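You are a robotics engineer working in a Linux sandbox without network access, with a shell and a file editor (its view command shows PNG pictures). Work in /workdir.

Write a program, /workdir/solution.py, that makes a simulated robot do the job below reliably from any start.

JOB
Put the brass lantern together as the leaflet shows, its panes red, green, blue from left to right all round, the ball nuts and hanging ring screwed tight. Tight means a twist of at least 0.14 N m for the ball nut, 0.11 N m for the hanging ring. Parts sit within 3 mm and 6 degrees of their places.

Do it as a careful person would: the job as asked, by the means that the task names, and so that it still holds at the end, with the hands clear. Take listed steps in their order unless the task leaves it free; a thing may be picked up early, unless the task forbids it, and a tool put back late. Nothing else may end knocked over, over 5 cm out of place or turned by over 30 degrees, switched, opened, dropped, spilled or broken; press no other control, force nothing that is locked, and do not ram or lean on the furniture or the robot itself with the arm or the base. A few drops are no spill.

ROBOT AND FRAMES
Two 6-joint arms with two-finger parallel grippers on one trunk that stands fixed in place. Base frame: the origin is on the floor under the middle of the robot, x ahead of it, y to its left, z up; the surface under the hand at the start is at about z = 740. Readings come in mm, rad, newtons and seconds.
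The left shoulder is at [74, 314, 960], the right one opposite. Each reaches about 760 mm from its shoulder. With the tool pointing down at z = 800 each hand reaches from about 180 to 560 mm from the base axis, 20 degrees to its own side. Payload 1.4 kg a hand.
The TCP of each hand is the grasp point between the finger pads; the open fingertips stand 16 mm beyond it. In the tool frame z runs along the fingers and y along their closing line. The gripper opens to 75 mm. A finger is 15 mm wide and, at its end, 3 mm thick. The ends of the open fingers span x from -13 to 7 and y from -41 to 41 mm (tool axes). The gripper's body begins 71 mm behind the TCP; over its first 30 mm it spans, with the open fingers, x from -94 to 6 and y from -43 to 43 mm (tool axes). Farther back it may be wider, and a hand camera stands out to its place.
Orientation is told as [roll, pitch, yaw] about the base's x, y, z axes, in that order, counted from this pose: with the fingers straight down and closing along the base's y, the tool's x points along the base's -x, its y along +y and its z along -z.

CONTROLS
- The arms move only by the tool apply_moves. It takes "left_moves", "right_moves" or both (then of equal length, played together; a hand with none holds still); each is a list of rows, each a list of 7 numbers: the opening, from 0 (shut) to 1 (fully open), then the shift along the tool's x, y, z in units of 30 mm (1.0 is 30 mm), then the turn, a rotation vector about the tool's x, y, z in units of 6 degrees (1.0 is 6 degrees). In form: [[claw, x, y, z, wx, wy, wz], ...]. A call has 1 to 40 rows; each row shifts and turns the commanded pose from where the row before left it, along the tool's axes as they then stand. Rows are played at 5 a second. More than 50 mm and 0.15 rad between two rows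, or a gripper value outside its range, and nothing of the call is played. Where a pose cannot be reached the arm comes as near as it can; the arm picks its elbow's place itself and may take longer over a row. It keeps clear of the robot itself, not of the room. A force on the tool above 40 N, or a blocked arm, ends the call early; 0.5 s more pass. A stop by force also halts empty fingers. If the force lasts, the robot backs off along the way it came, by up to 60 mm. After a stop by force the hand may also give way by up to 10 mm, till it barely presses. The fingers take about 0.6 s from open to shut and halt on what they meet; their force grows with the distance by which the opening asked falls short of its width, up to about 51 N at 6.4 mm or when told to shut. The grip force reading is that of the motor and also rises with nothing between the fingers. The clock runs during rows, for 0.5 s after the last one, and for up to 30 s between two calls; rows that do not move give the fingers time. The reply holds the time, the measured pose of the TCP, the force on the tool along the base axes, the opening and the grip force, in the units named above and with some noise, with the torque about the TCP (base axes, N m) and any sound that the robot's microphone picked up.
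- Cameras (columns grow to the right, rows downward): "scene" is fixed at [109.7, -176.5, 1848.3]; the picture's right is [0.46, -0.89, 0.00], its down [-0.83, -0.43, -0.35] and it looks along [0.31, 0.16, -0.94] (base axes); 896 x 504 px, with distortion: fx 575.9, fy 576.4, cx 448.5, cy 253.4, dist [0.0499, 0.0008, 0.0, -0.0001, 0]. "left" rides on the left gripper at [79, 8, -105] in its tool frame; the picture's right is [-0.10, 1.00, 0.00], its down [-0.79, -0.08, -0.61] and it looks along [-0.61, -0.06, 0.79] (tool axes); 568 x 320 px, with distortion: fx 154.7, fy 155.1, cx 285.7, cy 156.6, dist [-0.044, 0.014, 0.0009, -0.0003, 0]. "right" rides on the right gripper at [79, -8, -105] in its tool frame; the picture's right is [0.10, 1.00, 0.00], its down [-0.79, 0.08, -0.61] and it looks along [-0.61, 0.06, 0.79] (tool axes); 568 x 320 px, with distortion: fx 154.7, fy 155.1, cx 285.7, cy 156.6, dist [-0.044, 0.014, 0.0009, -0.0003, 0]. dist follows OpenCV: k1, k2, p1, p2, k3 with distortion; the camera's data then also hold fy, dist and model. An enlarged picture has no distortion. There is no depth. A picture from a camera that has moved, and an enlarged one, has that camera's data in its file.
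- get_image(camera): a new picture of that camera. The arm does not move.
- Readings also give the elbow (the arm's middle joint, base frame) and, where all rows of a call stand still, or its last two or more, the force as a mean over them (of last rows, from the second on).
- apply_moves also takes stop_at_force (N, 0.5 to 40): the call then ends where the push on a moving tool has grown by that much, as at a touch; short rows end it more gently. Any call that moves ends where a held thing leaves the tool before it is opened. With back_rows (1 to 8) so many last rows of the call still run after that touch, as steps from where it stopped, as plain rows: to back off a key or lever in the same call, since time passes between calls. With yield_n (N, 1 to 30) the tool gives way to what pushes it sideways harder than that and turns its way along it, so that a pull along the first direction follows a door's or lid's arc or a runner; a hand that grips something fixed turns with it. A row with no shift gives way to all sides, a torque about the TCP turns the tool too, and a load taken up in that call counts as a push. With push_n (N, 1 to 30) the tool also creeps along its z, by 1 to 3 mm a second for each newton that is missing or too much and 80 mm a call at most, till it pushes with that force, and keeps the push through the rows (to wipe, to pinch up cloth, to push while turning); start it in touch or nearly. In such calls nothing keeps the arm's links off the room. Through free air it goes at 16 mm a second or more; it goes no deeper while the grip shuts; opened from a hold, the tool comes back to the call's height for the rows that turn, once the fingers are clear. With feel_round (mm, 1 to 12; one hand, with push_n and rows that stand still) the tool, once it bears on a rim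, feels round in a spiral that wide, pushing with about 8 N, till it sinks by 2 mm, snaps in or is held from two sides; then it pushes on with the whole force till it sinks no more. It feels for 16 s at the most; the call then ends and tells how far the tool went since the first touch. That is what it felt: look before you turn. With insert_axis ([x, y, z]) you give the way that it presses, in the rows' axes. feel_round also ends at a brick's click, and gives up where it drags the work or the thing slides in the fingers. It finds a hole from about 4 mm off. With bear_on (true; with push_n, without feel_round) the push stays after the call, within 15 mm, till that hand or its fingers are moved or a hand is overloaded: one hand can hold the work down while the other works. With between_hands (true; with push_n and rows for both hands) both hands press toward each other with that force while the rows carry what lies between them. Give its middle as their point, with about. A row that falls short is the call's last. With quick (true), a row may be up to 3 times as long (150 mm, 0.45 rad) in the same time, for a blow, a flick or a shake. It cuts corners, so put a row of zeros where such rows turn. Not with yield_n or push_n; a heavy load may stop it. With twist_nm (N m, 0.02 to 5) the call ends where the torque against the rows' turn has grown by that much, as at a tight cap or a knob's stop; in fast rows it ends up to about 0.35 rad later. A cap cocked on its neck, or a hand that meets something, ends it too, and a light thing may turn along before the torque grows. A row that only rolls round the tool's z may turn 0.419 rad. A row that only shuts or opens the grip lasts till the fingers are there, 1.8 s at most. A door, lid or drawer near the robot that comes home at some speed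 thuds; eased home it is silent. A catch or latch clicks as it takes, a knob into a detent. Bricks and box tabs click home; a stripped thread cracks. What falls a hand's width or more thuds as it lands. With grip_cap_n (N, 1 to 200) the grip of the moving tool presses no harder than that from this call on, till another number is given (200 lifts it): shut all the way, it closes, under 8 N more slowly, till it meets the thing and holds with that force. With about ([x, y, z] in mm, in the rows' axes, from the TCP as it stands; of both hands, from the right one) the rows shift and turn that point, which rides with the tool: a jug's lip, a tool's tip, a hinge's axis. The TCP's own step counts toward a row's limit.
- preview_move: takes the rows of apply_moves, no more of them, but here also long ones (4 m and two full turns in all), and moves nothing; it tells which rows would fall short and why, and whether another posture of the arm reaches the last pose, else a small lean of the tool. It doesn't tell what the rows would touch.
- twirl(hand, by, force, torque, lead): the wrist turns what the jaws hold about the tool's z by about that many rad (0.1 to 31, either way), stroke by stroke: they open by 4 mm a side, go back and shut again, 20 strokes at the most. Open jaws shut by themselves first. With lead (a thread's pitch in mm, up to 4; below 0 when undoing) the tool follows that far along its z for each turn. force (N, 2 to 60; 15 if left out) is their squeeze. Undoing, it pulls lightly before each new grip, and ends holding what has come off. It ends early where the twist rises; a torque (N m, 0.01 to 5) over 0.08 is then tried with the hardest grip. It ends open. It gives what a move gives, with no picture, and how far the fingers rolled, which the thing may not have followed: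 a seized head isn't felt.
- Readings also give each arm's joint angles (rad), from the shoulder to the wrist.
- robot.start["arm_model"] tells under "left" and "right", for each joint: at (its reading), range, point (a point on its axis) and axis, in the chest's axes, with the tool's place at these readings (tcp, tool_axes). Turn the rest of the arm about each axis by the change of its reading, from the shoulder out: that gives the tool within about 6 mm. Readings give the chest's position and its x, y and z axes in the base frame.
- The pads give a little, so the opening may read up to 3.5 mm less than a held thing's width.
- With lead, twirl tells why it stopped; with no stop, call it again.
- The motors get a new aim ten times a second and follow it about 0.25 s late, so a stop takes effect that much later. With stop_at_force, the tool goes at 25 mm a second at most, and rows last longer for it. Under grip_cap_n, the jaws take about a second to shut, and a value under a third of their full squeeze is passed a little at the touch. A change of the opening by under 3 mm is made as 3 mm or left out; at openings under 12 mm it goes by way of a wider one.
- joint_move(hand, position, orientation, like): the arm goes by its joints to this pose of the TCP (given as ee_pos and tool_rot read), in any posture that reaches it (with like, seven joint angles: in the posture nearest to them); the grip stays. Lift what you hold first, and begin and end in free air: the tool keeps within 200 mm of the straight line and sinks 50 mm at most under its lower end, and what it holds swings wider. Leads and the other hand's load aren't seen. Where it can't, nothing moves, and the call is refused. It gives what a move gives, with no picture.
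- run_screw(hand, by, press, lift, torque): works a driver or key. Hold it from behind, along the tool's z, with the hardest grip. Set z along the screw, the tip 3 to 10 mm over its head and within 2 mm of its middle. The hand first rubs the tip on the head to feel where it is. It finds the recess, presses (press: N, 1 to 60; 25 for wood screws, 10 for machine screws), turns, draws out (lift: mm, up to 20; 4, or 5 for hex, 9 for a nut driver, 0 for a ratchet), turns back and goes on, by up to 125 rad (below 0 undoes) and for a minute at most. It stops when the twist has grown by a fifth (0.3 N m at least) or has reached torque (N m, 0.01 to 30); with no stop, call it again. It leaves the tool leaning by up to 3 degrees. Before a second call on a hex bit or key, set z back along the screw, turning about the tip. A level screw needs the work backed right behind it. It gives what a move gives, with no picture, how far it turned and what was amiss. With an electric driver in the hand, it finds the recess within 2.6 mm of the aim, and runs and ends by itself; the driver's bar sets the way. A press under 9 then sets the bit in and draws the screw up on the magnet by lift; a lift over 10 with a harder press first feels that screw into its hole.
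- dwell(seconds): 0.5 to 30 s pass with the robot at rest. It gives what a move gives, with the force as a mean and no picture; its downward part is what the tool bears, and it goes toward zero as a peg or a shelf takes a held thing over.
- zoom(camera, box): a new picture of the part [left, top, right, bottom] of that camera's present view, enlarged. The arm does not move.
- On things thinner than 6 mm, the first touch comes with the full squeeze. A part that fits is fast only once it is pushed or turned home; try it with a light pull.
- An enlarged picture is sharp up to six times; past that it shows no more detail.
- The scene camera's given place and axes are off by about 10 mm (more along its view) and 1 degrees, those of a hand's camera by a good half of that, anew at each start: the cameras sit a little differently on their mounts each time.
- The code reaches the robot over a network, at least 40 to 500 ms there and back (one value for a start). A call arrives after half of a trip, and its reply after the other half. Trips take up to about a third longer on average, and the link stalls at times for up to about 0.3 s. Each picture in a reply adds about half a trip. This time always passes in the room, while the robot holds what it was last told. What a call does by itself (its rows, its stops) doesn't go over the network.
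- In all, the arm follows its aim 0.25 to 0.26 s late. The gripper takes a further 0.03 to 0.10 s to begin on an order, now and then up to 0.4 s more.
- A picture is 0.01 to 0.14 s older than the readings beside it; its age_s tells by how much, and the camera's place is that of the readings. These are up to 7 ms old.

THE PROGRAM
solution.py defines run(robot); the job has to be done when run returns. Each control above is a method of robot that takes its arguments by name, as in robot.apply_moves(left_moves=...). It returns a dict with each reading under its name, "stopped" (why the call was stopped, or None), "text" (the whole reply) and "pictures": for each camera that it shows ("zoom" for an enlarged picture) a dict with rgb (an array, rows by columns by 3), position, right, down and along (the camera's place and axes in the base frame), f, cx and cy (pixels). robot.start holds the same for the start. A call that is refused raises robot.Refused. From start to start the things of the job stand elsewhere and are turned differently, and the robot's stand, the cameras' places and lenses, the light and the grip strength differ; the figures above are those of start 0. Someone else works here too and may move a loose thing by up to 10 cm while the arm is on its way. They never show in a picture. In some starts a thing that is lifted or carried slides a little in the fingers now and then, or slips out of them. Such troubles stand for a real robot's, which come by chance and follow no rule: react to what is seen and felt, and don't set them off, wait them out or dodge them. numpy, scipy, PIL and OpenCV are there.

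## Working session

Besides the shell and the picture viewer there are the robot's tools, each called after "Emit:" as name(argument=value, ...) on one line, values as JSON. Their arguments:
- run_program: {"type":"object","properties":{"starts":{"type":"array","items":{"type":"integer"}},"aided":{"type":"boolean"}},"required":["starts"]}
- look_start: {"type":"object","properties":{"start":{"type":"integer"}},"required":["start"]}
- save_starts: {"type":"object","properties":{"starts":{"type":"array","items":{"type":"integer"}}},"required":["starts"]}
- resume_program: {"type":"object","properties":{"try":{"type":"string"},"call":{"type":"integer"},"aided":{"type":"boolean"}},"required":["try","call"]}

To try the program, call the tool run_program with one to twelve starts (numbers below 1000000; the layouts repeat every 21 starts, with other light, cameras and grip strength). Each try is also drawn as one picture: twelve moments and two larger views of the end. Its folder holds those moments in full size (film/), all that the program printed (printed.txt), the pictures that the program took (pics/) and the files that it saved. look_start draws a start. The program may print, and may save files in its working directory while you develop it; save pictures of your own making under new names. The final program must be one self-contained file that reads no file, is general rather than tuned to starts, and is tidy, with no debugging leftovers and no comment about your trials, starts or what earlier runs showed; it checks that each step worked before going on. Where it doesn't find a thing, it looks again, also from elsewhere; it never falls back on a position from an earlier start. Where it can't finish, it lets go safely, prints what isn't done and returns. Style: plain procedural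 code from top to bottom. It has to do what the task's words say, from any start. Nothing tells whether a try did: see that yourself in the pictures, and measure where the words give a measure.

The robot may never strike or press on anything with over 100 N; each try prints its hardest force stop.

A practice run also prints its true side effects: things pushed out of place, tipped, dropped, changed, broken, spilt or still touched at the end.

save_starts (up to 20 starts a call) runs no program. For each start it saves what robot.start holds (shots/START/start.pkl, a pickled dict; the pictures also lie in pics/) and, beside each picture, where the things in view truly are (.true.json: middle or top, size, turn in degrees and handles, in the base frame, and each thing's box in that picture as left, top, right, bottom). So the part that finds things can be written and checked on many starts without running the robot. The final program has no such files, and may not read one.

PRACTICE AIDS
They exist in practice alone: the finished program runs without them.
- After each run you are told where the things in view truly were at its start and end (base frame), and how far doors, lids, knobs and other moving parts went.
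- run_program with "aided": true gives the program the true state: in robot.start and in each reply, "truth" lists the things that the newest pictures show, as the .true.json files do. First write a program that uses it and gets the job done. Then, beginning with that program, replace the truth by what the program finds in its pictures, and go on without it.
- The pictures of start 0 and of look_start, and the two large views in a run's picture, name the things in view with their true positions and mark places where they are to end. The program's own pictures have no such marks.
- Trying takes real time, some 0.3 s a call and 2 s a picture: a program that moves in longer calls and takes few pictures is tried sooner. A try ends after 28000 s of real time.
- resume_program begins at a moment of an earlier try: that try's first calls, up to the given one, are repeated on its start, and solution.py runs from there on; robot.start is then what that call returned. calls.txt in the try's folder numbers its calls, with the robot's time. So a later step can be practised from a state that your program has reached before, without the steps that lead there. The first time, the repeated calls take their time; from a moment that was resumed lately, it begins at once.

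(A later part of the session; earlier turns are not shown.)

View /workdir/runs/016_start2/film.png

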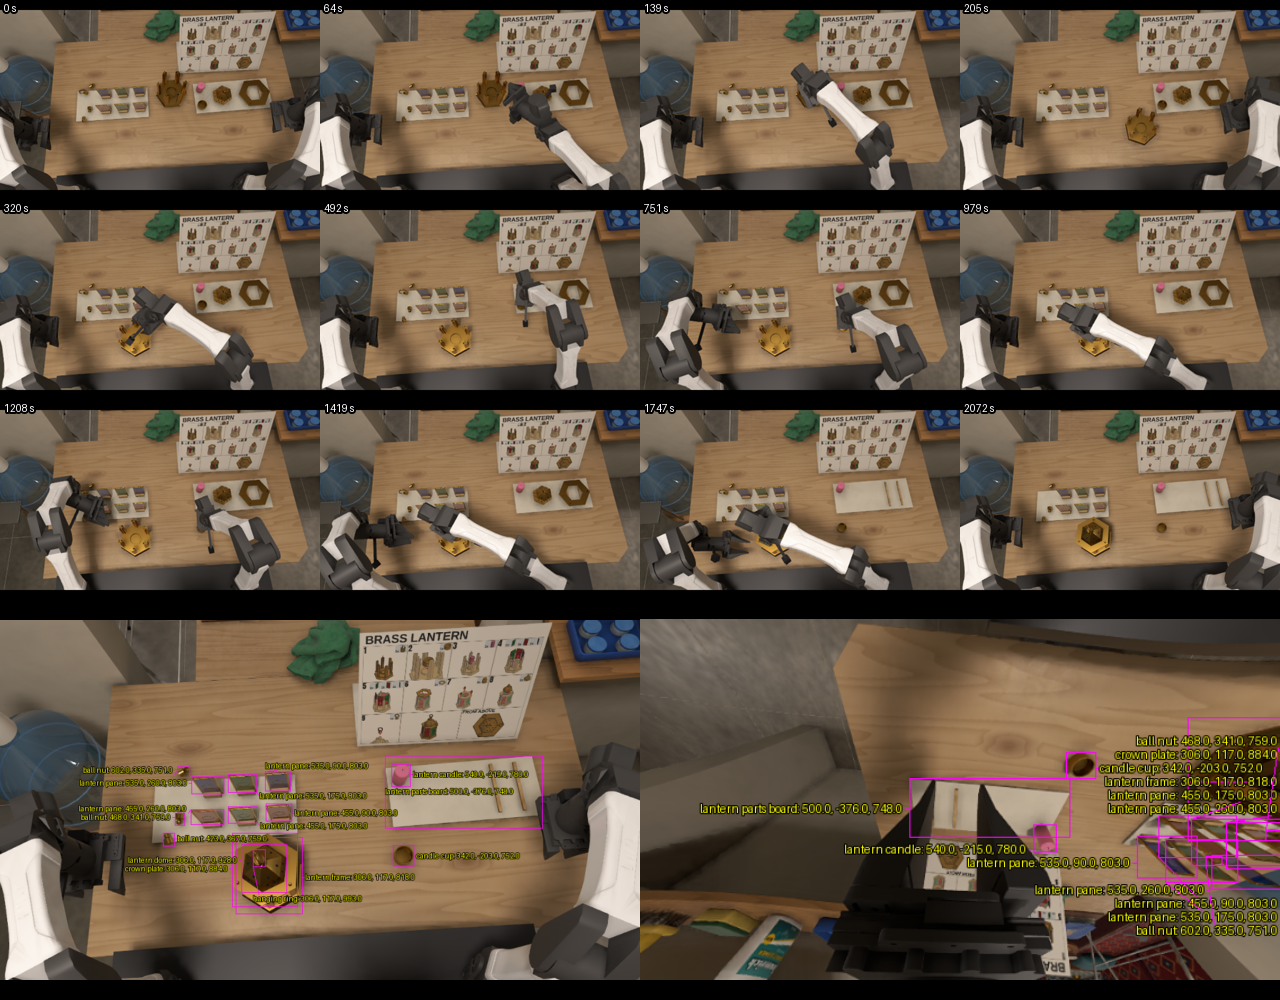

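```bash
cd /workdir; ls; ls dev dev/src; wc -l dev/src/*.py; cat dev/src/10_geometry.py dev/src/20_models.py
```

```text
__pycache__
dev
pics
runs
shots
solution.py
start0
dev:
__pycache__
base0.py
dog.py
e1.py
e10.py
e11.py
e2.py
e3.py
e4.py
e5.py
e6.py
e7.py
e8.py
e9.py
ed.py
eng0.py
fit2.pkl
k0.py
lib.py
log.py
mk.sh
mock.py
sfit.py
shift_to_edges.txt
src
src_014
src_015
t1.py
t10.py
t11.py
t12.py
t13.py
t14.py
t15.py
t16.py
t17.py
t18.py
t19.py
t2.py
t20.py
t21.py
t22.py
t23.py
t24.py
t25.py
t26.py
t27.py
t28.py
t29.py
t3.py
t30.py
t4.py
t5.py
t6.py
t7.py
t8.py
t9.py
tools.py
v1.py

dev/src:
10_geometry.py
20_models.py
30_arm.py
40_plan.py
50_vision.py
60_find.py
70_grip.py
80_build.py
90_main.py
   92 dev/src/10_geometry.py
  142 dev/src/20_models.py
  152 dev/src/30_arm.py
  133 dev/src/40_plan.py
  286 dev/src/50_vision.py
  302 dev/src/60_find.py
  321 dev/src/70_grip.py
  194 dev/src/80_build.py
  131 dev/src/90_main.py
 1753 total
"""Puts the brass lantern together.

The hand cameras fit models of the parts to their pictures. Views of the frame first calibrate both
arms. The frame is then pulled within reach and each part is picked, measured in the fingers,
steered over its place, set in and checked. Lengths are in mm, angles in rad, poses are 4 x 4 matrices.
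"""
import cv2
import numpy as np
from numpy.linalg import inv, norm
from scipy.optimize import least_squares
from scipy.spatial.transform import Rotation

X, Y, Z = np.eye(3)
PI = np.pi
DEG = PI / 180
SIDE = {'left': 1, 'right': -1}
TABLE = 740.0
BOARD = 8.0

job = {}
arms = {}


# ---------------------------------------------------------------- geometry

def at(position):
    """Pose(s) that only shift."""
    position = np.asarray(position, float)
    pose = np.tile(np.eye(4), position.shape[:-1] + (1, 1))
    pose[..., :3, 3] = position
    return pose


def shift(x=0.0, y=0.0, z=0.0):
    return at(np.stack(np.broadcast_arrays(x, y, z), -1))


def spin(axis, angle=1.0):
    """Pose(s) that only turn, by the rotation vector axis * angle."""
    vector = np.asarray(angle, float)[..., None] * axis
    size = norm(vector, axis=-1)[..., None, None] + 1e-12
    cross = np.cross(np.eye(3), vector[..., None, :]) / size
    pose = at(np.zeros_like(vector))
    pose[..., :3, :3] += np.sin(size) * cross + (1 - np.cos(size)) * cross @ cross
    return pose


def twist(six):
    """Pose(s) from a shift and a rotation vector."""
    return at(six[..., :3]) @ spin(six[..., 3:])


def untwist(pose):
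    turn = Rotation.from_matrix(pose[..., :3, :3].reshape(-1, 3, 3)).as_rotvec()
    return np.concatenate([pose[..., :3, 3], turn.reshape(pose.shape[:-2] + (3,))], -1)


def apply(pose, points):
    """Points (n x 3) as placed by each of the poses."""
    return np.asarray(points, float) @ np.swapaxes(pose[..., :3, :3], -1, -2) + pose[..., None, :3, 3]


def unit(vector):
    return vector / (norm(vector, axis=-1, keepdims=True) + 1e-12)


def combos(*choices):
    """Every combination of the choices, as one flat array for each."""
    return [axis.ravel() for axis in np.meshgrid(*choices, indexing='ij')]


def around(count):
    return np.arange(count) * 2 * PI / count


def between(start, end, shares):
    """Poses on the straight way from start to end."""
    step = untwist(inv(start) @ end)
    return start[..., None, :, :] @ twist(step[..., None, :] * np.asarray(shares)[:, None])


def tilt_of(pose):
    return np.arccos(np.clip(pose[..., 2, 2], -1, 1))


def heading_of(vector):
    return np.arctan2(vector[..., 1], vector[..., 0])


DOWN = spin(Y, PI)


# ---------------------------------------------------------------- models of the parts and the gripper

def solid(points, faces):
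    """A closed surface: its triangles, and its edges with the normals of the two faces at each."""
    points = np.asarray(points, float)
    _, first, same = np.unique(points.round(4) + 0.0, axis=0, return_index=True, return_inverse=True)
    faces = first[same.ravel()][faces]
    normals = np.cross(points[faces[:, 1]] - points[faces[:, 0]], points[faces[:, 2]] - points[faces[:, 0]])
    real = norm(normals, axis=1) > 1e-9
    faces, normals = faces[real], unit(normals[real])
    owner, edges = {}, []
    for index, face in enumerate(faces):
        for a, b in zip(face, np.roll(face, -1)):
            other = owner.get((b, a))
            if other is not None and normals[index] @ normals[other] < 0.99999:
                edges.append((a, b, index, other))
            owner[a, b] = index
    edges = np.array(edges)
    pairs = normals[edges[:, 2:]]
    return {'faces': points[faces], 'edges': points[edges[:, :2]], 'normals': pairs,
            'sharp': (pairs[:, 0] * pairs[:, 1]).sum(1) < np.cos(0.56)}


def bands(rings, count):
    """Triangles that join rings of points."""
    ring, index = combos(np.arange(rings - 1), np.arange(count))
    a, b = ring * count + index, ring * count + (index + 1) % count
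    return np.vstack([np.c_[a, b, b + count], np.c_[a, b + count, a + count]])


def lathe(profile, sides):
    """Turns a profile of (radius, height) points about z."""
    points = [(r * np.cos(a), r * np.sin(a), z) for r, z in profile for a in around(sides)]
    return solid(points, bands(len(profile), sides))


def loft(rings, cap=((0, 1, 2), (0, 2, 3))):
    """Joins rings of points from the bottom up, and closes both ends with the cap's triangles."""
    count, cap = len(rings[0]), np.array(cap)
    faces = [bands(len(rings), count), cap[:, ::-1], cap + count * (len(rings) - 1)]
    return solid(np.concatenate(rings), np.vstack(faces))


def rectangle(x0, x1, y0, y1, z):
    return [(x0, y0, z), (x1, y0, z), (x1, y1, z), (x0, y1, z)]


def moved(model, pose):
    return {'faces': apply(pose, model['faces']), 'edges': apply(pose, model['edges']),
            'normals': model['normals'] @ pose[:3, :3].T, 'sharp': model['sharp']}


def joined(*models):
    return {key: np.concatenate([model[key] for model in models]) for key in models[0]}


def block(x, y, low, high, place=np.eye(4), radius=0.0):
    """An obstacle: a box of half widths x and y whose upright edges are rounded."""
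    return np.r_[inv(place @ shift(z=(low + high) / 2)).ravel(), x, y, (high - low) / 2, radius]


def drum(radius, low, high, place=np.eye(4)):
    return block(radius, radius, low, high, place, radius)


FLOOR, POST_TOP, STUD_TOP, STUD_CIRCLE, SLOT = 28.0, 140.0, 157.0, 63.5, 55.0
CORNERS = spin(Z, around(6))
SIDES = spin(Z, around(6) + PI / 6)
STUDS = CORNERS[::2] @ shift(STUD_CIRCLE)
LOOP = shift(z=32.7) @ spin(X, PI / 2)
THREADED = [(0, 8), (3, 8), (3, 0), (10.9, 0), (10.9, 13)]
STUD = lathe([(0, POST_TOP), (3, POST_TOP), (3, STUD_TOP - 1), (2, STUD_TOP), (0, STUD_TOP)], 12)
HOLE = lathe([(0, 7.9), (3.8, 7.9), (3.8, 8.05), (0, 8.05)], 6)
MARKS = {kind: joined(*[moved(mark, pose) for pose in STUDS]) for kind, mark in (('frame', STUD), ('crown', HOLE))}


def frame_model():
    base = lathe([(0, 0), (80, 0), (80, 3), (70.3, 12.7), (70.3, 20.5), (76, 27.5), (76, FLOOR), (0, FLOOR)], 6)
    seat = lathe([(23.5, FLOOR), (26, FLOOR), (26, 34), (23.5, 34), (23.5, FLOOR)], 24)
    jaw = apply(SIDES[0], [(61.1, -21.15, 0), (58, -21.15, 0), (58, -26.8, 0),
                           (52, -26.8, 0), (52, -21.15, 0), (49, -21.15, 0)])
    section = np.vstack([[70.55, 0, 0], jaw, [56.6, 0, 0], jaw[::-1] * (1, -1, 1)])
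    half = np.array([(0, 1, 3), (1, 2, 3), (0, 3, 4), (0, 4, 7), (4, 5, 6), (4, 6, 7)])
    post = loft([section + FLOOR * Z, section + POST_TOP * Z], np.vstack([half, (14 - half[:, ::-1]) % 14]))
    return joined(base, seat, *[moved(post, pose) for pose in CORNERS], MARKS['frame'])


def pane_model():
    rims = [(26, 0, 2.5), (22.3, 3.7, 2.5), (22.3, 3.7, 1.5), (0, 55, 1.5)]
    rims = [(w, edge, -y) for w, edge, y in rims[::-1]] + rims
    rings = [[(-w, y, edge), (-w, y, 110 - edge), (w, y, 110 - edge), (w, y, edge)] for w, edge, y in rims]
    return solid(np.concatenate(rings), bands(len(rings), 4))


def dome_model():
    roof = lathe([(0, 0), (42, 0), (42, 8), (50.5, 8), (43, 41), (12.9, 69), (0, 69)], 6)
    return joined(roof, lathe([(0, 69), (11, 69), (11, 86), (3, 86), (3, 95), (0, 95)], 12))


def ring_model():
    tube = [(16.3 + 2.8 * np.cos(a), 2.8 * np.sin(a)) for a in np.r_[around(12), 0]]
    return joined(lathe(THREADED + [(7, 13), (7, 16.7), (0, 16.7)], 20), moved(lathe(tube, 12), LOOP))


MODELS = {
    'frame': frame_model(),
    'cup': lathe([(0, 0), (22.5, 0), (22.5, 24), (19.7, 24), (19.7, 3), (0, 3)], 24),
    'candle': lathe([(0, 0), (17.9, 0), (17.9, 61.5), (16, 63.5), (0, 63.5)], 24),
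    'pane': pane_model(),
    'crown': joined(lathe([(44.1, 0), (77, 0), (77, 8), (44.1, 8), (44.1, 0)], 6), MARKS['crown']),
    'dome': dome_model(),
    'nut': lathe(THREADED + [(7.7, 14.6), (5.7, 16.3), (7.1, 19.1), (7.5, 21.7), (6.9, 24.5), (5.2, 26.8), (2.7, 28.3), (0, 29)], 20),
    'ring': ring_model(),
}
ROUND = ('cup', 'candle', 'nut')
GLASS = loft([rectangle(-22.3, 22.3, -1, 1, z) for z in (22, 50, 78, 106.3)])
HEIGHT = {kind: model['faces'][..., 2].max() for kind, model in MODELS.items()}
SIZE = {kind: norm(model['faces'] - Z * HEIGHT[kind] / 2, axis=2).max() for kind, model in MODELS.items()}
BLOCKS = {
    'frame': [drum(80, 0, FLOOR)] + [drum(3.5, POST_TOP, STUD_TOP, pose) for pose in STUDS]
    + [block(6.1, 6.5, FLOOR, POST_TOP, pose @ shift(SLOT, y)) for pose in SIDES for y in (-27.6, 27.6)],
    'cup': [drum(23, 0, 24)],
    'candle': [drum(18, 0, 64), drum(2, 64, 72)],
    'pane': [block(26, 2.5, 0, 110)],
    'crown': [block(14.3, 36, 0, 8, pose @ shift(52.4)) for pose in SIDES],
    'dome': [drum(50, 0, 45), drum(36, 45, 57), drum(23, 57, 68), drum(11, 68, 95)],
    'nut': [drum(11, 0, 14), drum(8, 14, 29.5)],
    'ring': [drum(11, 0, 15), drum(19.5, -3, 3, LOOP)],
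}

# A finger from its root to its tip: z, its extent toward -x, and its thickness.
FINGER = np.array([(-66, -98, 24), (-53, -98, 24), (-45, -71, 21), (-37, -55, 18), (-28, -46, 15), (-20, -38, 12),
                   (-12, -31, 9), (-5, -25, 6.5), (2, -18, 5), (9, -12, 4), (16, -6, 3)], float)
FINGER_BLIND = loft([rectangle(x - 1.5, 9.5, -0.5, thick + 1.5, z + 1.5) for z, x, thick in FINGER[[0, 1, 3, 7, 10]]])
BODY_BLIND = loft([rectangle(-95, 10, -45, 45, z) for z in (-200, -66)])
FINGER_POINTS = np.array([(x, y, z) for z, reach, thick in FINGER
                          for x in np.linspace(reach, 7.5, int(3 - reach / 14)) for y in (0, thick)])
BODY_BALLS = np.array([(x, y, -81, 13) for x in (-78, -53, -28, -3) for y in (-32, -11, 11, 32)]
                      + [(-44, 0, -110, 34), (-44, 0, -140, 34), (-44, 0, -166, 40), (85, 0, -118, 21)]
                      + [(x, 0, -121, 9) for x in (5, 25, 45, 65)], float)
```

```bash
cd /workdir; cat dev/src/30_arm.py dev/src/40_plan.py
```

```text
# ---------------------------------------------------------------- the arms

LOWEST = np.array([-2.5, -0.4, 0.55, -1.46, 0.3, -1.98])
HIGHEST = np.array([2.9, 1.98, 2.9, 1.47, 2.85, 1.98])
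FOREARM = np.hypot(245, 60)


def shoulder(hand):
    return shift(60, 300 * SIDE[hand], 960)


def links(hand, q):
    """Poses of the forearm, the wrist and the tool of the ideal arm at joint angles q."""
    side, q = SIDE[hand], np.moveaxis(q, -1, 0)
    upper = shoulder(hand) @ spin(Z, -side * q[0]) @ shift(20) @ spin(Y, q[1])
    forearm = upper @ shift(z=264) @ spin(Y, q[2] - PI / 2)
    wrist = forearm @ shift(245, 0, 60) @ spin(Y, q[3] - PI / 2)
    tool = wrist @ shift(z=-74) @ spin(X, side * (q[4] - PI / 2)) @ spin(Z, side * q[5]) @ shift(-44, 0, -166.3) @ DOWN
    return forearm, wrist, tool


def ideal_joints(hand, tool):
    """Joint angles of the ideal arm for tool poses. Out of reach, the elbow comes out beyond its end."""
    side = SIDE[hand]
    centre = (inv(shoulder(hand)) @ tool @ shift(-44, 0, -166.3))[..., :3, 3]
    heading = heading_of(centre)
    local = spin(Z, -heading) @ tool
    pitch = np.arctan2(-local[..., 0, 2], -local[..., 2, 2])
    lean = np.arcsin(np.clip(local[..., 1, 2], -1, 1))
    out = np.hypot(centre[..., 0], centre[..., 1]) - 20 + 74 * np.sin(pitch)
    up = centre[..., 2] + 74 * np.cos(pitch)
    bend = np.arccos(np.clip((out ** 2 + up ** 2 - 264 ** 2 - FOREARM ** 2) / (2 * 264 * FOREARM), -1, 1))
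    lift = np.arctan2(out, up) - np.arctan2(FOREARM * np.sin(bend), 264 + FOREARM * np.cos(bend))
    elbow = bend + np.arctan2(60, 245)
    roll = heading_of((spin(X, -lean) @ spin(Y, -pitch) @ local @ DOWN)[..., :3, 0])
    return np.stack([-side * heading, lift, elbow, pitch + PI - lift - elbow, PI / 2 + side * lean, side * roll], -1)


def stand(hand, errors):
    """How far the arm's foot is off. The errors are six each for the joints, the foot and the camera."""
    return shoulder(hand) @ twist(errors[6:12]) @ inv(shoulder(hand))


def true_links(hand, q, errors=None):
    errors = arms[hand]['errors'] if errors is None else errors
    return stand(hand, errors) @ np.array(links(hand, q + errors[:6]))


def joints_for(hand, tool):
    """The joint readings at which the tool truly has this pose."""
    errors = arms[hand]['errors']
    return ideal_joints(hand, inv(stand(hand, errors)) @ tool) - errors[:6]


def leeway(q):
    """How far the joints are from their ends."""
    return np.minimum(q - LOWEST, HIGHEST - q).min(-1)


def read_pose(hand):
    roll, pitch, yaw = job['readings'][hand + '_tool_rot']
    return at(job['readings'][hand + '_ee_pos']) @ spin(Z, yaw) @ spin(Y, pitch) @ spin(X, roll) @ DOWN


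def read_joints(hand):
    return ideal_joints(hand, read_pose(hand))


def tool_pose(hand):
    return true_links(hand, read_joints(hand))[2]


def goal_pose(hand):
    return true_links(hand, arms[hand]['goal'])[2]


def gap(hand):
    return job['readings'][hand + '_grip_width']


def call(control, **arguments):
    reply = getattr(job['robot'], control)(**arguments)
    if 'left_ee_pos' in reply:
        job['readings'] = reply
    return reply


def restart(hand):
    """After a call that moved the command by itself: takes the arm's place as its command."""
    arms[hand].update(goal=read_joints(hand), trim=np.zeros(6), aim=read_pose(hand))


def take_up_slack(hand):
    """Makes the next moves count from where the arm is, whatever sag and friction hold it off its goal."""
    arm, q = arms[hand], read_joints(hand)
    arm.update(goal=q, trim=np.clip(arm['trim'] + arm['goal'] - q, -0.12, 0.12))


def play(hand, goals, **options):
    """Plays one row for each set of joint angles. Tells whether all were played in full."""
    arm = arms[hand]
    for first in range(0, len(goals), 40):
        batch = np.array(goals[first:first + 40])
        aims = links(hand, batch + arm['trim'])[2]
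        steps = untwist(inv(np.concatenate([[arm['aim']], aims[:-1]])) @ aims) / np.repeat([30, 6 * DEG], 3)
        rows = [[arm['opening'] / 75, *step] for step in steps.round(6).tolist()]
        reply = call('apply_moves', **{hand + '_moves': rows}, **options)
        arm.update(goal=batch[-1], aim=aims[-1])
        if reply['stopped'] or 'short' in reply['text']:
            restart(hand)
            return False
    return True


def paced(hand, path, pace):
    """Rows along a fine path of joint angles, eased at both ends; a pace of 1 is full speed."""
    tools = links(hand, path)[2]
    steps = untwist(inv(tools[:-1]) @ tools[1:])
    effort = np.max([norm(steps[:, :3], axis=1) / 45, norm(steps[:, 3:], axis=1) / 0.135,
                     abs(np.diff(path, axis=0)).max(1) / 0.2], 0)
    length = np.r_[0, np.cumsum(effort)]
    count = int(length[-1] / pace) + (3 if length[-1] > pace / 2 else 1)
    speeds = np.minimum(np.minimum(np.arange(count) + 1, count - np.arange(count)) / 2, 1)
    marks = np.cumsum(speeds) / speeds.sum() * length[-1]
    return list(np.stack([np.interp(marks, length, joint) for joint in path.T], 1))


def glide(hand, *poses, pace=0.3, **options):
    """Moves the tool along straight lines through the poses."""
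    goals, start = [], goal_pose(hand)
    for pose in poses:
        path = joints_for(hand, between(start, pose, np.linspace(0, 1, 30)))
        if leeway(path).min() < -0.1:
            return False
        goals, start = goals + paced(hand, path, pace), pose
    return play(hand, goals, **options)


def settle(hand, pose, tolerance=0.9):
    """Corrects the command until the readings have the tool at the pose."""
    for _ in range(3):
        if norm(tool_pose(hand)[:3, 3] - pose[:3, 3]) < tolerance:
            break
        take_up_slack(hand)
        glide(hand, pose)


def set_fingers(hand, opening, **options):
    arms[hand]['opening'] = float(np.clip(opening, 0, 75))
    play(hand, [arms[hand]['goal']], **options)


# ---------------------------------------------------------------- keeping clear

def other(hand):
    return 'left' if hand == 'right' else 'right'


def placed(blocks, pose):
    blocks = np.array(blocks)
    blocks[:, :16] = (blocks[:, :16].reshape(-1, 4, 4) @ inv(pose)).reshape(-1, 16)
    return list(blocks)


def parts_of(kind, colour=None):
    return [part for part in job['parts'] if part['kind'] == kind and colour in (None, part['colour'])]


def pose_of(part):
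    """Parts that are built in ride with the frame."""
    return job['frame']['pose'] @ part['seat'] if 'seat' in part else part['pose']


def obstacles(hand, ignore=(), other_arm=True):
    """The robot's trunk and other arm, the room, and all parts that are known and not in this hand."""
    blocks = [block(300, 520, 0, 872, shift(-128)), block(200, 200, 0, 1400, shift(-150)),
              drum(105, -900, 40, shoulder(hand)), drum(105, -900, 290, shoulder(other(hand)))] + job['room']
    if other_arm:
        forearm, wrist, tool = true_links(other(hand), arms[other(hand)]['goal'])
        blocks += [block(185, 55, -20, 115, forearm @ shift(120)), drum(55, -120, 50, wrist),
                   block(65, 70, -200, -35, tool @ shift(-44)), block(40, 55, -35, 30, tool @ shift(-20)),
                   block(55, 30, -145, -90, tool @ shift(55))]
    for part in job['parts']:
        if not any(part is skipped for skipped in (*ignore, arms[hand]['part'])):
            blocks += placed(BLOCKS[part['kind']], pose_of(part))
    return np.array(blocks)


def distance_to(blocks, points):
    """Distance from each point to the nearest block."""
    flat = points.reshape(-1, 3).astype(np.float32)
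    low, high = flat.min(0), flat.max(0)
    nearest = np.full(len(flat), 200, np.float32)
    for row in blocks.astype(np.float32):
        pose, half, radius = row[:16].reshape(4, 4), row[16:19], row[19]
        span = abs(pose[:3, :3]) @ (high - low) / 2
        if (abs(pose[:3, :3] @ (low + high) / 2 + pose[:3, 3]) - span - half).max() > 90:
            continue
        x, y, z = abs(pose[:3, :3] @ flat.T + pose[:3, 3:]) - (half - (radius, radius, 0))[:, None].astype(np.float32)
        flank = np.hypot(np.maximum(x, 0), np.maximum(y, 0)) + np.minimum(np.maximum(x, y), 0) - radius
        outside = np.hypot(np.maximum(flank, 0), np.maximum(z, 0))
        nearest = np.minimum(nearest, outside + np.minimum(np.maximum(flank, z), 0))
    return nearest.reshape(points.shape[:-1])


def clearance(hand, q, blocks, opening, load=None, ground=TABLE):
    """Least distance from the arm at joint angles q to the blocks and the ground. Fingertips may brush the ground."""
    forearm, wrist, tool = true_links(hand, q)
    fingers = FINGER_POINTS + Y * opening / 2
    hand_points = np.vstack([fingers, fingers * (1, -1, 1)] + ([] if load is None else [load]) + [BODY_BALLS[:, :3]])
    points = np.concatenate([apply(tool, hand_points), apply(wrist, [(0, 0, 0), (0, 0, -40)]),
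                             apply(forearm, [(x, 0, 55) for x in (0, 60, 120, 180)])], -2)
    radii = np.r_[np.zeros(len(hand_points) - len(BODY_BALLS)), BODY_BALLS[:, 3], [40] * 6]
    heights = points[..., 2] - ground + np.where(radii > 0, -5, 5)
    return (np.minimum(distance_to(blocks, points), heights) - radii).min(-1)


def load_points(hand):
    """Points of the held part, in the tool's axes."""
    part = arms[hand]['part']
    if part is None:
        return None
    corners = np.unique(MODELS[part['kind']]['faces'].reshape(-1, 3).round(1), axis=0)
    return apply(inv(part['grip']), corners[::len(corners) // 50 + 1])


def penalties(hand, routes, opening, blocks, margin=3.0, wanted=12.0, ground=TABLE, load=None):
    """What each route (a row of tool poses) costs for being near a joint's end or an obstacle; inf if it can't be."""
    q = joints_for(hand, routes)
    room = leeway(q).min(1)
    costs = np.full(len(routes), np.inf)
    possible = np.flatnonzero((room > 0) & (abs(np.diff(q, axis=1)).max((1, 2), initial=0) < 1.6))
    for first in range(0, len(possible), 100):
        batch = possible[first:first + 100]
        clear = clearance(hand, q[batch], blocks, opening, load, ground).min(1)
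        tight = np.clip(wanted - clear, 0, None) / (wanted - margin) + np.interp(room[batch], (0, 0.04, 0.15), (1.5, 0.45, 0))
        costs[batch] = np.where(clear < margin, np.inf, tight)
    return costs


def plan(hand, end):
    """Corners of a clear path in joint space from the arm's goal to the end, or None."""
    arm, blocks, load = arms[hand], obstacles(hand), load_points(hand)
    ends = np.array([arm['goal'], end])
    places = true_links(hand, ends)[2][:, :3, 3]
    spare = clearance(hand, ends, blocks, gap(hand), load)

    def is_clear(a, b):
        path = np.linspace(a, b, int(abs(b - a) @ (22, 20, 16, 12, 10, 7)) + 3)
        away = norm(true_links(hand, path)[2][:, None, :3, 3] - places, axis=2)
        needed = np.minimum((np.minimum(spare, 25) - 3 + 0.1 * away).min(1), 22)
        return (clearance(hand, path, blocks, gap(hand), load) > needed).all()

    if is_clear(*ends):
        return list(ends)
    random = np.random.default_rng(0)
    stops = ends[0] + random.uniform(-0.1, 1.1, (600, 1)) * (ends[1] - ends[0])
    stops += random.normal(size=(600, 6)) * random.uniform(0.1, 0.7, (600, 1))
    stops = stops[leeway(stops) > 0]
    stops = stops[clearance(hand, stops, blocks, gap(hand), load) > 30]
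    stops = stops[np.argsort(norm(stops[:, None] - ends, axis=2).sum(1))][:120]
    reached = [], []
    for stop in stops:
        sides = [is_clear(tip, stop) for tip in ends]
        if all(sides):
            return [ends[0], stop, ends[1]]
        if any(sides):
            reached[sides.index(True)].append(stop)
    pairs = sorted(((a, b) for a in reached[0] for b in reached[1]), key=lambda pair: norm(pair[0] - pair[1]))
    return next(([ends[0], a, b, ends[1]] for a, b in pairs[:120] if is_clear(a, b)), None)


def travel(hand, pose):
    """Brings the tool to the pose along a clear path. Tells whether it got there."""
    arm, end = arms[hand], joints_for(hand, pose)
    corners = plan(hand, end)
    if corners is None:
        return False
    pace = 0.9 if arm['part'] is None else 0.6
    goals = [q for a, b in zip(corners, corners[1:]) for q in paced(hand, np.linspace(a, b, 40), pace)]
    if arm['part'] is None and abs(arm['trim']).max() < 0.02:
        arm['trim'] = np.zeros(6)
    return play(hand, goals)
```

```bash
cd /workdir; cat dev/src/50_vision.py
```

```text
# ---------------------------------------------------------------- pictures

def camera_pose(hand, q, errors=None):
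    errors = arms[hand]['errors'] if errors is None else errors
    return true_links(hand, q, errors)[2] @ arms[hand]['mount'] @ twist(errors[12:])


def lens_of(picture):
    return np.array([[picture['f'], 0, picture['cx']], [0, picture.get('fy') or picture['f'], picture['cy']], [0, 0, 1]])


def project(lens, local):
    return local[..., :2] / np.maximum(local[..., 2:], 1e-3) * np.diag(lens)[:2] + lens[:2, 2]


def tints_of(rgb):
    """Log ratios of red to green and of green to blue."""
    logs = np.log(cv2.GaussianBlur(rgb.astype(np.float32), (0, 0), 1.0) + 6)
    return logs[..., :2] - logs[..., 1:]


def above(values, level):
    return np.clip((values - level) / 0.16 + 0.5, 0, 1)


def make_view(hand, picture):
    """A picture made ready for fitting: its edge features, colour masks and what the grippers hide."""
    logs = np.log(cv2.GaussianBlur(picture['rgb'].astype(np.float32), (0, 0), 0.7) + 25)
    tints = tints_of(picture['rgb']) - arms[hand]['wood']
    red, yellow = tints[..., 0], tints[..., 1]
    masks = {'brass': above(yellow, 0.2) * above(red, -0.15), 'pink': above(red, 0.12) * above(-yellow, 0.24),
             'red': above(red - 0.3 * yellow, 0.13) * above(-yellow, -0.15) * above(yellow, -0.45),
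             'green': above(0.5 * yellow - red, 0.16) * above(yellow, -0.3) * above(-red, 0.1),
             'blue': above(-yellow, 0.42) * above(-red, 0.05)}
    blinds = []
    for owner in SIDE:
        tool, half = tool_pose(owner), gap(owner) / 2
        finger = FINGER_BLIND['faces'] + Y * half
        faces = np.concatenate([finger, finger[:, ::-1] * (1, -1, 1), BODY_BLIND['faces']])
        blinds.append(apply(tool, faces))
    q = read_joints(hand)
    view = {'hand': hand, 'q': q, 'camera': camera_pose(hand, q), 'lens': lens_of(picture), 'tints': tints,
            'features': 2 * logs - logs.mean(2, keepdims=True), 'blinds': np.concatenate(blinds)}
    seen = 1 - cover(view, view['blinds'])
    view['masks'] = {name: ((mask - 0.5) * seen).astype(np.float32) for name, mask in masks.items()}
    return view


def cover(view, faces):
    """Mask of the pixels that the faces cover."""
    mask = np.zeros(view['tints'].shape[:2], np.uint8)
    local = apply(inv(view['camera']), faces)
    for corners in project(view['lens'], local[local[..., 2].min(1) > 10]):
        cv2.fillConvexPoly(mask, corners.round().astype(np.int32), 1)
    return mask


def snap(hand, target, radius):
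    """An enlarged view that holds a ball of this radius round the target."""
    whole = arms[hand]['picture']
    size = np.array(whole['rgb'].shape[1::-1], float)
    local = apply(inv(camera_pose(hand, read_joints(hand))), [target])
    middle = cv2.projectPoints(local, np.zeros(3), np.zeros(3), lens_of(whole), np.array(whole['dist'], float))[0].ravel()
    half = size * np.clip(whole['f'] * radius * norm(local) / local[0, 2] ** 2 / size[1], 1 / 12, 0.49)
    middle = np.clip(middle, half, size - half)
    reply = call('zoom', camera=hand, box=np.r_[middle - half, middle + half].tolist())
    return make_view(hand, reply['pictures']['zoom'])


def pointing(direction):
    """Turn(s) that take z into the direction."""
    return spin(unit(np.cross(Z, direction)), np.arccos(np.clip(direction[..., 2], -1, 1)))


def take_viewpoint(hand, target, distance, side, spread=0.35, unlike=(), margin=20.0, ignore=(), keep_off=()):
    """Moves the camera to about that distance and side of the target, with the fingers out of the way."""
    random, count = job['random'], 2500
    sides = unit(unit(np.asarray(side, float)) + random.normal(size=(count, 3)) * spread)
    distances = distance * random.uniform(0.9, 1.35, count)
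    rays = unit(np.c_[random.uniform(-0.38, -0.24, count), random.uniform(-0.4, 0.4, count), np.ones(count)])
    eyes = target + sides * distances[:, None]
    tools = at(eyes) @ pointing(-sides) @ spin(Z, random.uniform(-PI, PI, count)) @ inv(pointing(rays))
    tools = tools @ at(-arms[hand]['mount'][:3, 3])
    q = joints_for(hand, tools)
    costs = norm(sides - unit(np.asarray(side, float)), axis=1) * 0.5 / spread + 2 * distances / distance
    costs += 0.4 * abs(q - arms[hand]['goal']).max(1)
    if len(unlike):
        costs -= 3 * norm((q[:, None] - unlike) * (1, 1, 1, 1, 1, 0.6), axis=2).min(1)
    sight = target + sides[:, None] * np.linspace(25, 0.7 * distance, 7)[:, None]
    costs += np.clip(15 - distance_to(obstacles(hand, ignore), sight).min(1), 0, 25) / 10
    blocks = np.array([*obstacles(hand), *keep_off])
    crowded = distance_to(blocks, apply(tools, [(0, 0, 0), (85, 0, -118), (-44, 0, -110)])).min(1) < margin + 20
    best = np.argsort(costs + 100 * (leeway(q) < 0) + 10 * crowded)[:300]
    tools, q = tools[best], q[best]
    costs = costs[best] + penalties(hand, tools[:, None], gap(hand), blocks, margin, margin + 10, load=load_points(hand))
    for _ in range(4):
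        if costs.min() < np.inf and travel(hand, tools[costs.argmin()]):
            return True
        costs += 3 * (norm(q - q[costs.argmin()], axis=1) < 0.5)
    return False


# ---------------------------------------------------------------- fitting models to pictures

def hidden(points, faces):
    """Which points lie behind one of the faces; both are given in the camera's axes."""
    volume = (faces[:, 0] * np.cross(faces[:, 1], faces[:, 2])).sum(1)
    facing = (volume < -1e-6) & (faces[..., 2].max(1) > 0)
    faces, volume = faces[facing], volume[facing, None]
    points = (points - 0.6 * unit(points)).astype(np.float32)
    a, b, c = (points @ (np.cross(faces[:, k - 1], faces[:, k]) / volume).T.astype(np.float32) for k in range(3))
    return ((np.minimum(np.minimum(a, b), c) > 0) & (a + b + c > 1)).any(1)


def outline(model, pose, spacing, creases=True):
    """Points along the edges that the model shows at this pose in the camera's axes, and their directions."""
    facing = (model['normals'] * (inv(pose)[:3, 3] - model['edges'][:, :1])).sum(2) > 0
    edges = apply(pose, model['edges'][(facing[:, 0] != facing[:, 1]) | (model['sharp'] & facing.all(1) & creases)])
    spans = edges[:, 1] - edges[:, 0]
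    marks = np.r_[0, np.cumsum(norm(np.cross(spans, unit(edges[:, 0])), axis=1) + 1e-9)]
    spots = np.arange(spacing / 2, marks[-1], spacing)
    index = np.searchsorted(marks, spots, 'right') - 1
    shares = (spots - marks[index]) / np.diff(marks)[index]
    return edges[index, 0] + spans[index] * shares[:, None], spans[index]


def sample(image, pixels):
    pixels = pixels.astype(np.float32)
    return cv2.remap(image, pixels[..., 0], pixels[..., 1], cv2.INTER_LINEAR)


def probes(view, part, pose, inset):
    """Points of the part's body, points just inside its silhouette and points just outside, in its own axes."""
    model, local = GLASS if part['kind'] == 'pane' else MODELS[part['kind']], inv(view['camera']) @ pose
    points, spans = outline(model, local, SIZE[part['kind']] / 9, creases=False)
    steps = inset * unit(np.cross(points, spans))
    faces = apply(local, model['faces'])
    left, right = hidden(9 * (points + steps), faces), hidden(9 * (points - steps), faces)
    steps *= np.where(left, 1, -1)[:, None]
    inner, outer = (apply(inv(local), (points + sign * steps)[left != right]) for sign in (1, -1))
    middles = model['faces'].mean(1)
    areas = np.cumsum(norm(np.cross(*np.diff(model['faces'], axis=1).swapaxes(0, 1)), axis=1))
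    return middles[np.searchsorted(areas, np.linspace(0.02, 0.98, 16) * areas[-1])], inner, outer


def mask_mean(view, part, poses, points):
    pixels = project(view['lens'], apply(inv(view['camera']) @ poses, points))
    return sample(view['masks'][part['colour']], pixels).mean(-1) if len(points) else np.zeros(len(poses))


def contrast(view, part, poses, points):
    """How well the part's silhouette at each of the poses matches its colour in the picture, up to 1."""
    body, inner, outer = (mask_mean(view, part, poses, each) for each in points)
    return 0.4 * body + 0.7 * inner - 0.9 * outer


def scan(view, part, middle, reach, rests, step=4.0):
    """Tries the resting poses all over a disc of the table; gives the likely poses, the best first."""
    x, y = combos(*[np.arange(-reach, reach + 1, step)] * 2)
    places = at(np.c_[x + middle[0], y + middle[1], 0 * x][np.hypot(x, y) <= reach])
    found, scores = [np.zeros((0, 4, 4))], [[]]
    for rest in rests:
        points = probes(view, part, shift(middle[0], middle[1]) @ rest, 2.5)
        poses = places[mask_mean(view, part, places, apply(rest, points[0])) > 0.15] @ rest
        if len(poses):
            score = contrast(view, part, poses, points)
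            best = np.argsort(-score)[:40]
            found.append(poses[best])
            scores.append(score[best])
    return np.concatenate(found)[np.argsort(-np.concatenate(scores))]


def climb(views, part, pose, spread, rounds=7):
    """Improves the silhouette's match by ever finer random steps about the part's middle."""
    middle, score = shift(z=HEIGHT[part['kind']] / 2), 0.0
    for stage in range(rounds):
        if stage % 3 == 0:
            points = [probes(view, part, pose, 2.5 - 0.2 * stage) for view in views]
        steps = job['random'].normal(size=(200, 6)) * spread * 0.7 ** stage
        steps[0] = 0
        pivot = at((pose @ middle)[:3, 3])
        poses = pivot @ twist(steps) @ inv(pivot) @ pose
        scores = np.mean([contrast(view, part, poses, each) for view, each in zip(views, points)], 0)
        pose, score = pivot @ twist(steps[np.argsort(-scores)[:8]].mean(0)) @ inv(pivot) @ pose, scores.max()
    return pose, score


def edge_samples(view, camera, model, pose, faces, width):
    """Visible points on the model's edges, how a push moves them across, and the picture's edges near them."""
    lens, local = view['lens'], inv(camera) @ pose
    points, spans = outline(model, local, 5 * norm(local[:3, 3]) / lens[0, 0])
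    pixels = project(lens, points)
    keep = (pixels > 4).all(1) & (pixels < np.array(view['tints'].shape[1::-1]) - 5).all(1) & (points[:, 2] > 20)
    keep[keep] = ~hidden(points[keep], faces)
    points, pixels = points[keep], pixels[keep]
    if not keep.any():
        return np.zeros((0, 3)), np.zeros((0, 3)), np.zeros((0, 1)), np.zeros((0, 1))
    planes = np.cross(points, spans[keep])
    planes /= norm(planes[:, :2], axis=1, keepdims=True) + 1e-9
    across, steps = planes[:, None, :2], np.arange(-width - 2, width + 3)[:, None]
    profile = np.mean([sample(view['features'], pixels[:, None] + across * steps + along * across[..., ::-1] * (1, -1))
                       for along in (-1.5, 0, 1.5)], 0)
    slope = norm(profile[:, 2:] - profile[:, :-2], axis=2)
    before, here, after = slope[:, :-2], slope[:, 1:-1], slope[:, 2:]
    peaks = (here > before) & (here >= after) & (here > 0.05)
    offsets = steps[2:-2, 0] + peaks * 0.5 * (before - after) / np.minimum(before - 2 * here + after, -1e-6)
    pushes = planes * lens[0, 0] / points[:, 2:] @ camera[:3, :3].T
    return apply(camera, points), pushes, offsets, peaks * here ** 2 / (here ** 2 + 0.04)


def shift_to_edges(view, model, pose, reach):
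    """The shift across the line of sight, up to reach, that lays most of the model's edges on the picture's."""
    camera = view['camera']
    width = int(1.5 * reach * view['lens'][0, 0] / norm((pose - camera)[:3, 3])) + 3
    faces = apply(inv(camera), np.concatenate([apply(pose, model['faces']), view['blinds']]))
    _, pushes, _, weights = edge_samples(view, camera, model, pose, faces, width)
    if len(pushes) < 10:
        return np.zeros(3)
    x, y = combos(*[np.linspace(-reach, reach, 41)] * 2)
    shifts = np.c_[x, y] @ camera[:3, :2].T
    columns = np.clip((pushes @ shifts.T).round().astype(int) + width, 0, 2 * width)
    votes = np.take_along_axis(cv2.GaussianBlur(weights, (9, 1), 1.5), columns, 1).sum(0)
    return shifts[(votes * (1 - 0.1 * (np.hypot(x, y) / reach) ** 2)).argmax()]


def body(model, pose, pivot, slack, turn):
    """Something to fit: it may shift by about slack and turn by about turn, in the axes of the pivot."""
    return {'model': model, 'pose': pose, 'pivot': pivot, 'sigma': np.r_[slack * np.ones(3), turn * np.ones(3)]}


def fit(views, bodies, blurs=(3, 2, 1.4, 1), shakes=None):
    """Lays the bodies' edges on those in all views. Moves the bodies, and notes how well each is borne out."""
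    shakes = shakes or [0.5] * len(views)
    nodes = bodies + [body(None, view['camera'], view['camera'], shake, shake * 0.2 * DEG) for view, shake in zip(views, shakes)]
    prior = np.concatenate([node['sigma'] for node in nodes]) ** -2.0
    state = np.zeros((len(nodes), 6))
    for blur in blurs:
        poses = [node['pivot'] @ twist(six) @ inv(node['pivot']) @ node['pose'] for node, six in zip(nodes, state)]
        solids = np.concatenate([apply(pose, each['model']['faces']) for each, pose in zip(bodies, poses)])
        terms = []
        for eye, view in enumerate(views, len(bodies)):
            faces = np.concatenate([apply(inv(poses[eye]), solids), apply(inv(view['camera']), view['blinds'])])
            for index, each in enumerate(bodies):
                points, pushes, offsets, weights = edge_samples(view, poses[eye], each['model'], poses[index], faces, int(3 * blur) + 2)
                slopes = np.zeros((len(points), len(nodes), 6))
                for node, sign in ((index, 1), (eye, -1)):
                    pivot = nodes[node]['pivot'] @ at(state[node, :3])
                    local = sign * pushes @ pivot[:3, :3]
                    slopes[:, node] = np.c_[local, np.cross(apply(inv(pivot), points), local)]
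                terms.append((index, slopes.reshape(len(points), state.size), offsets, weights))
        step = np.zeros(state.size)
        for _ in range(6):
            normal, pull, support = np.diag(prior), -prior * (state.ravel() + step), [[] for _ in bodies]
            for index, slopes, offsets, weights in terms:
                misses = offsets - (slopes @ step)[:, None]
                shares = weights * np.exp(-0.5 * (misses / blur) ** 2)
                shares /= shares.sum(1, keepdims=True) + 0.25
                normal += slopes.T @ (slopes * shares.sum(1, keepdims=True)) / (2 * blur ** 2)
                pull += slopes.T @ (shares * misses).sum(1) / (2 * blur ** 2)
                support[index].append(shares.sum(1))
            step += np.linalg.solve(normal, pull)
        state += step.reshape(-1, 6)
    for each, six, values in zip(bodies, state, support):
        each['pose'] = each['pivot'] @ twist(six) @ inv(each['pivot']) @ each['pose']
        each['score'] = sum(map(sum, values)) / (sum(map(len, values)) + 10)
        each['scores'] = [sum(value) / (len(value) + 10) for value in values]


def loose_body(kind, pose, slack=4.0, turn=5 * DEG):
    turns = turn * np.array([1, 1, 0.001 if kind in ROUND else 1])
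    return body(MODELS[kind], pose, pose @ shift(z=HEIGHT[kind] / 2), slack, turns)


def with_holes_right(views, kind, pose):
    """Of the two turns that a hexagon allows, the one in which the studs or their holes show in the pictures."""
    marks, support = MARKS[kind], []
    for turned in (pose, pose @ CORNERS[1]):
        values = []
        for view in views:
            faces = apply(inv(view['camera']), np.concatenate([apply(turned, MODELS[kind]['faces']), view['blinds']]))
            _, _, offsets, weights = edge_samples(view, view['camera'], marks, turned, faces, 4)
            values.extend((weights * (abs(offsets) < 2.5)).max(1))
        support.append(sum(values) / (len(values) + 5))
    return pose @ CORNERS[int(support[1] > support[0])]
```

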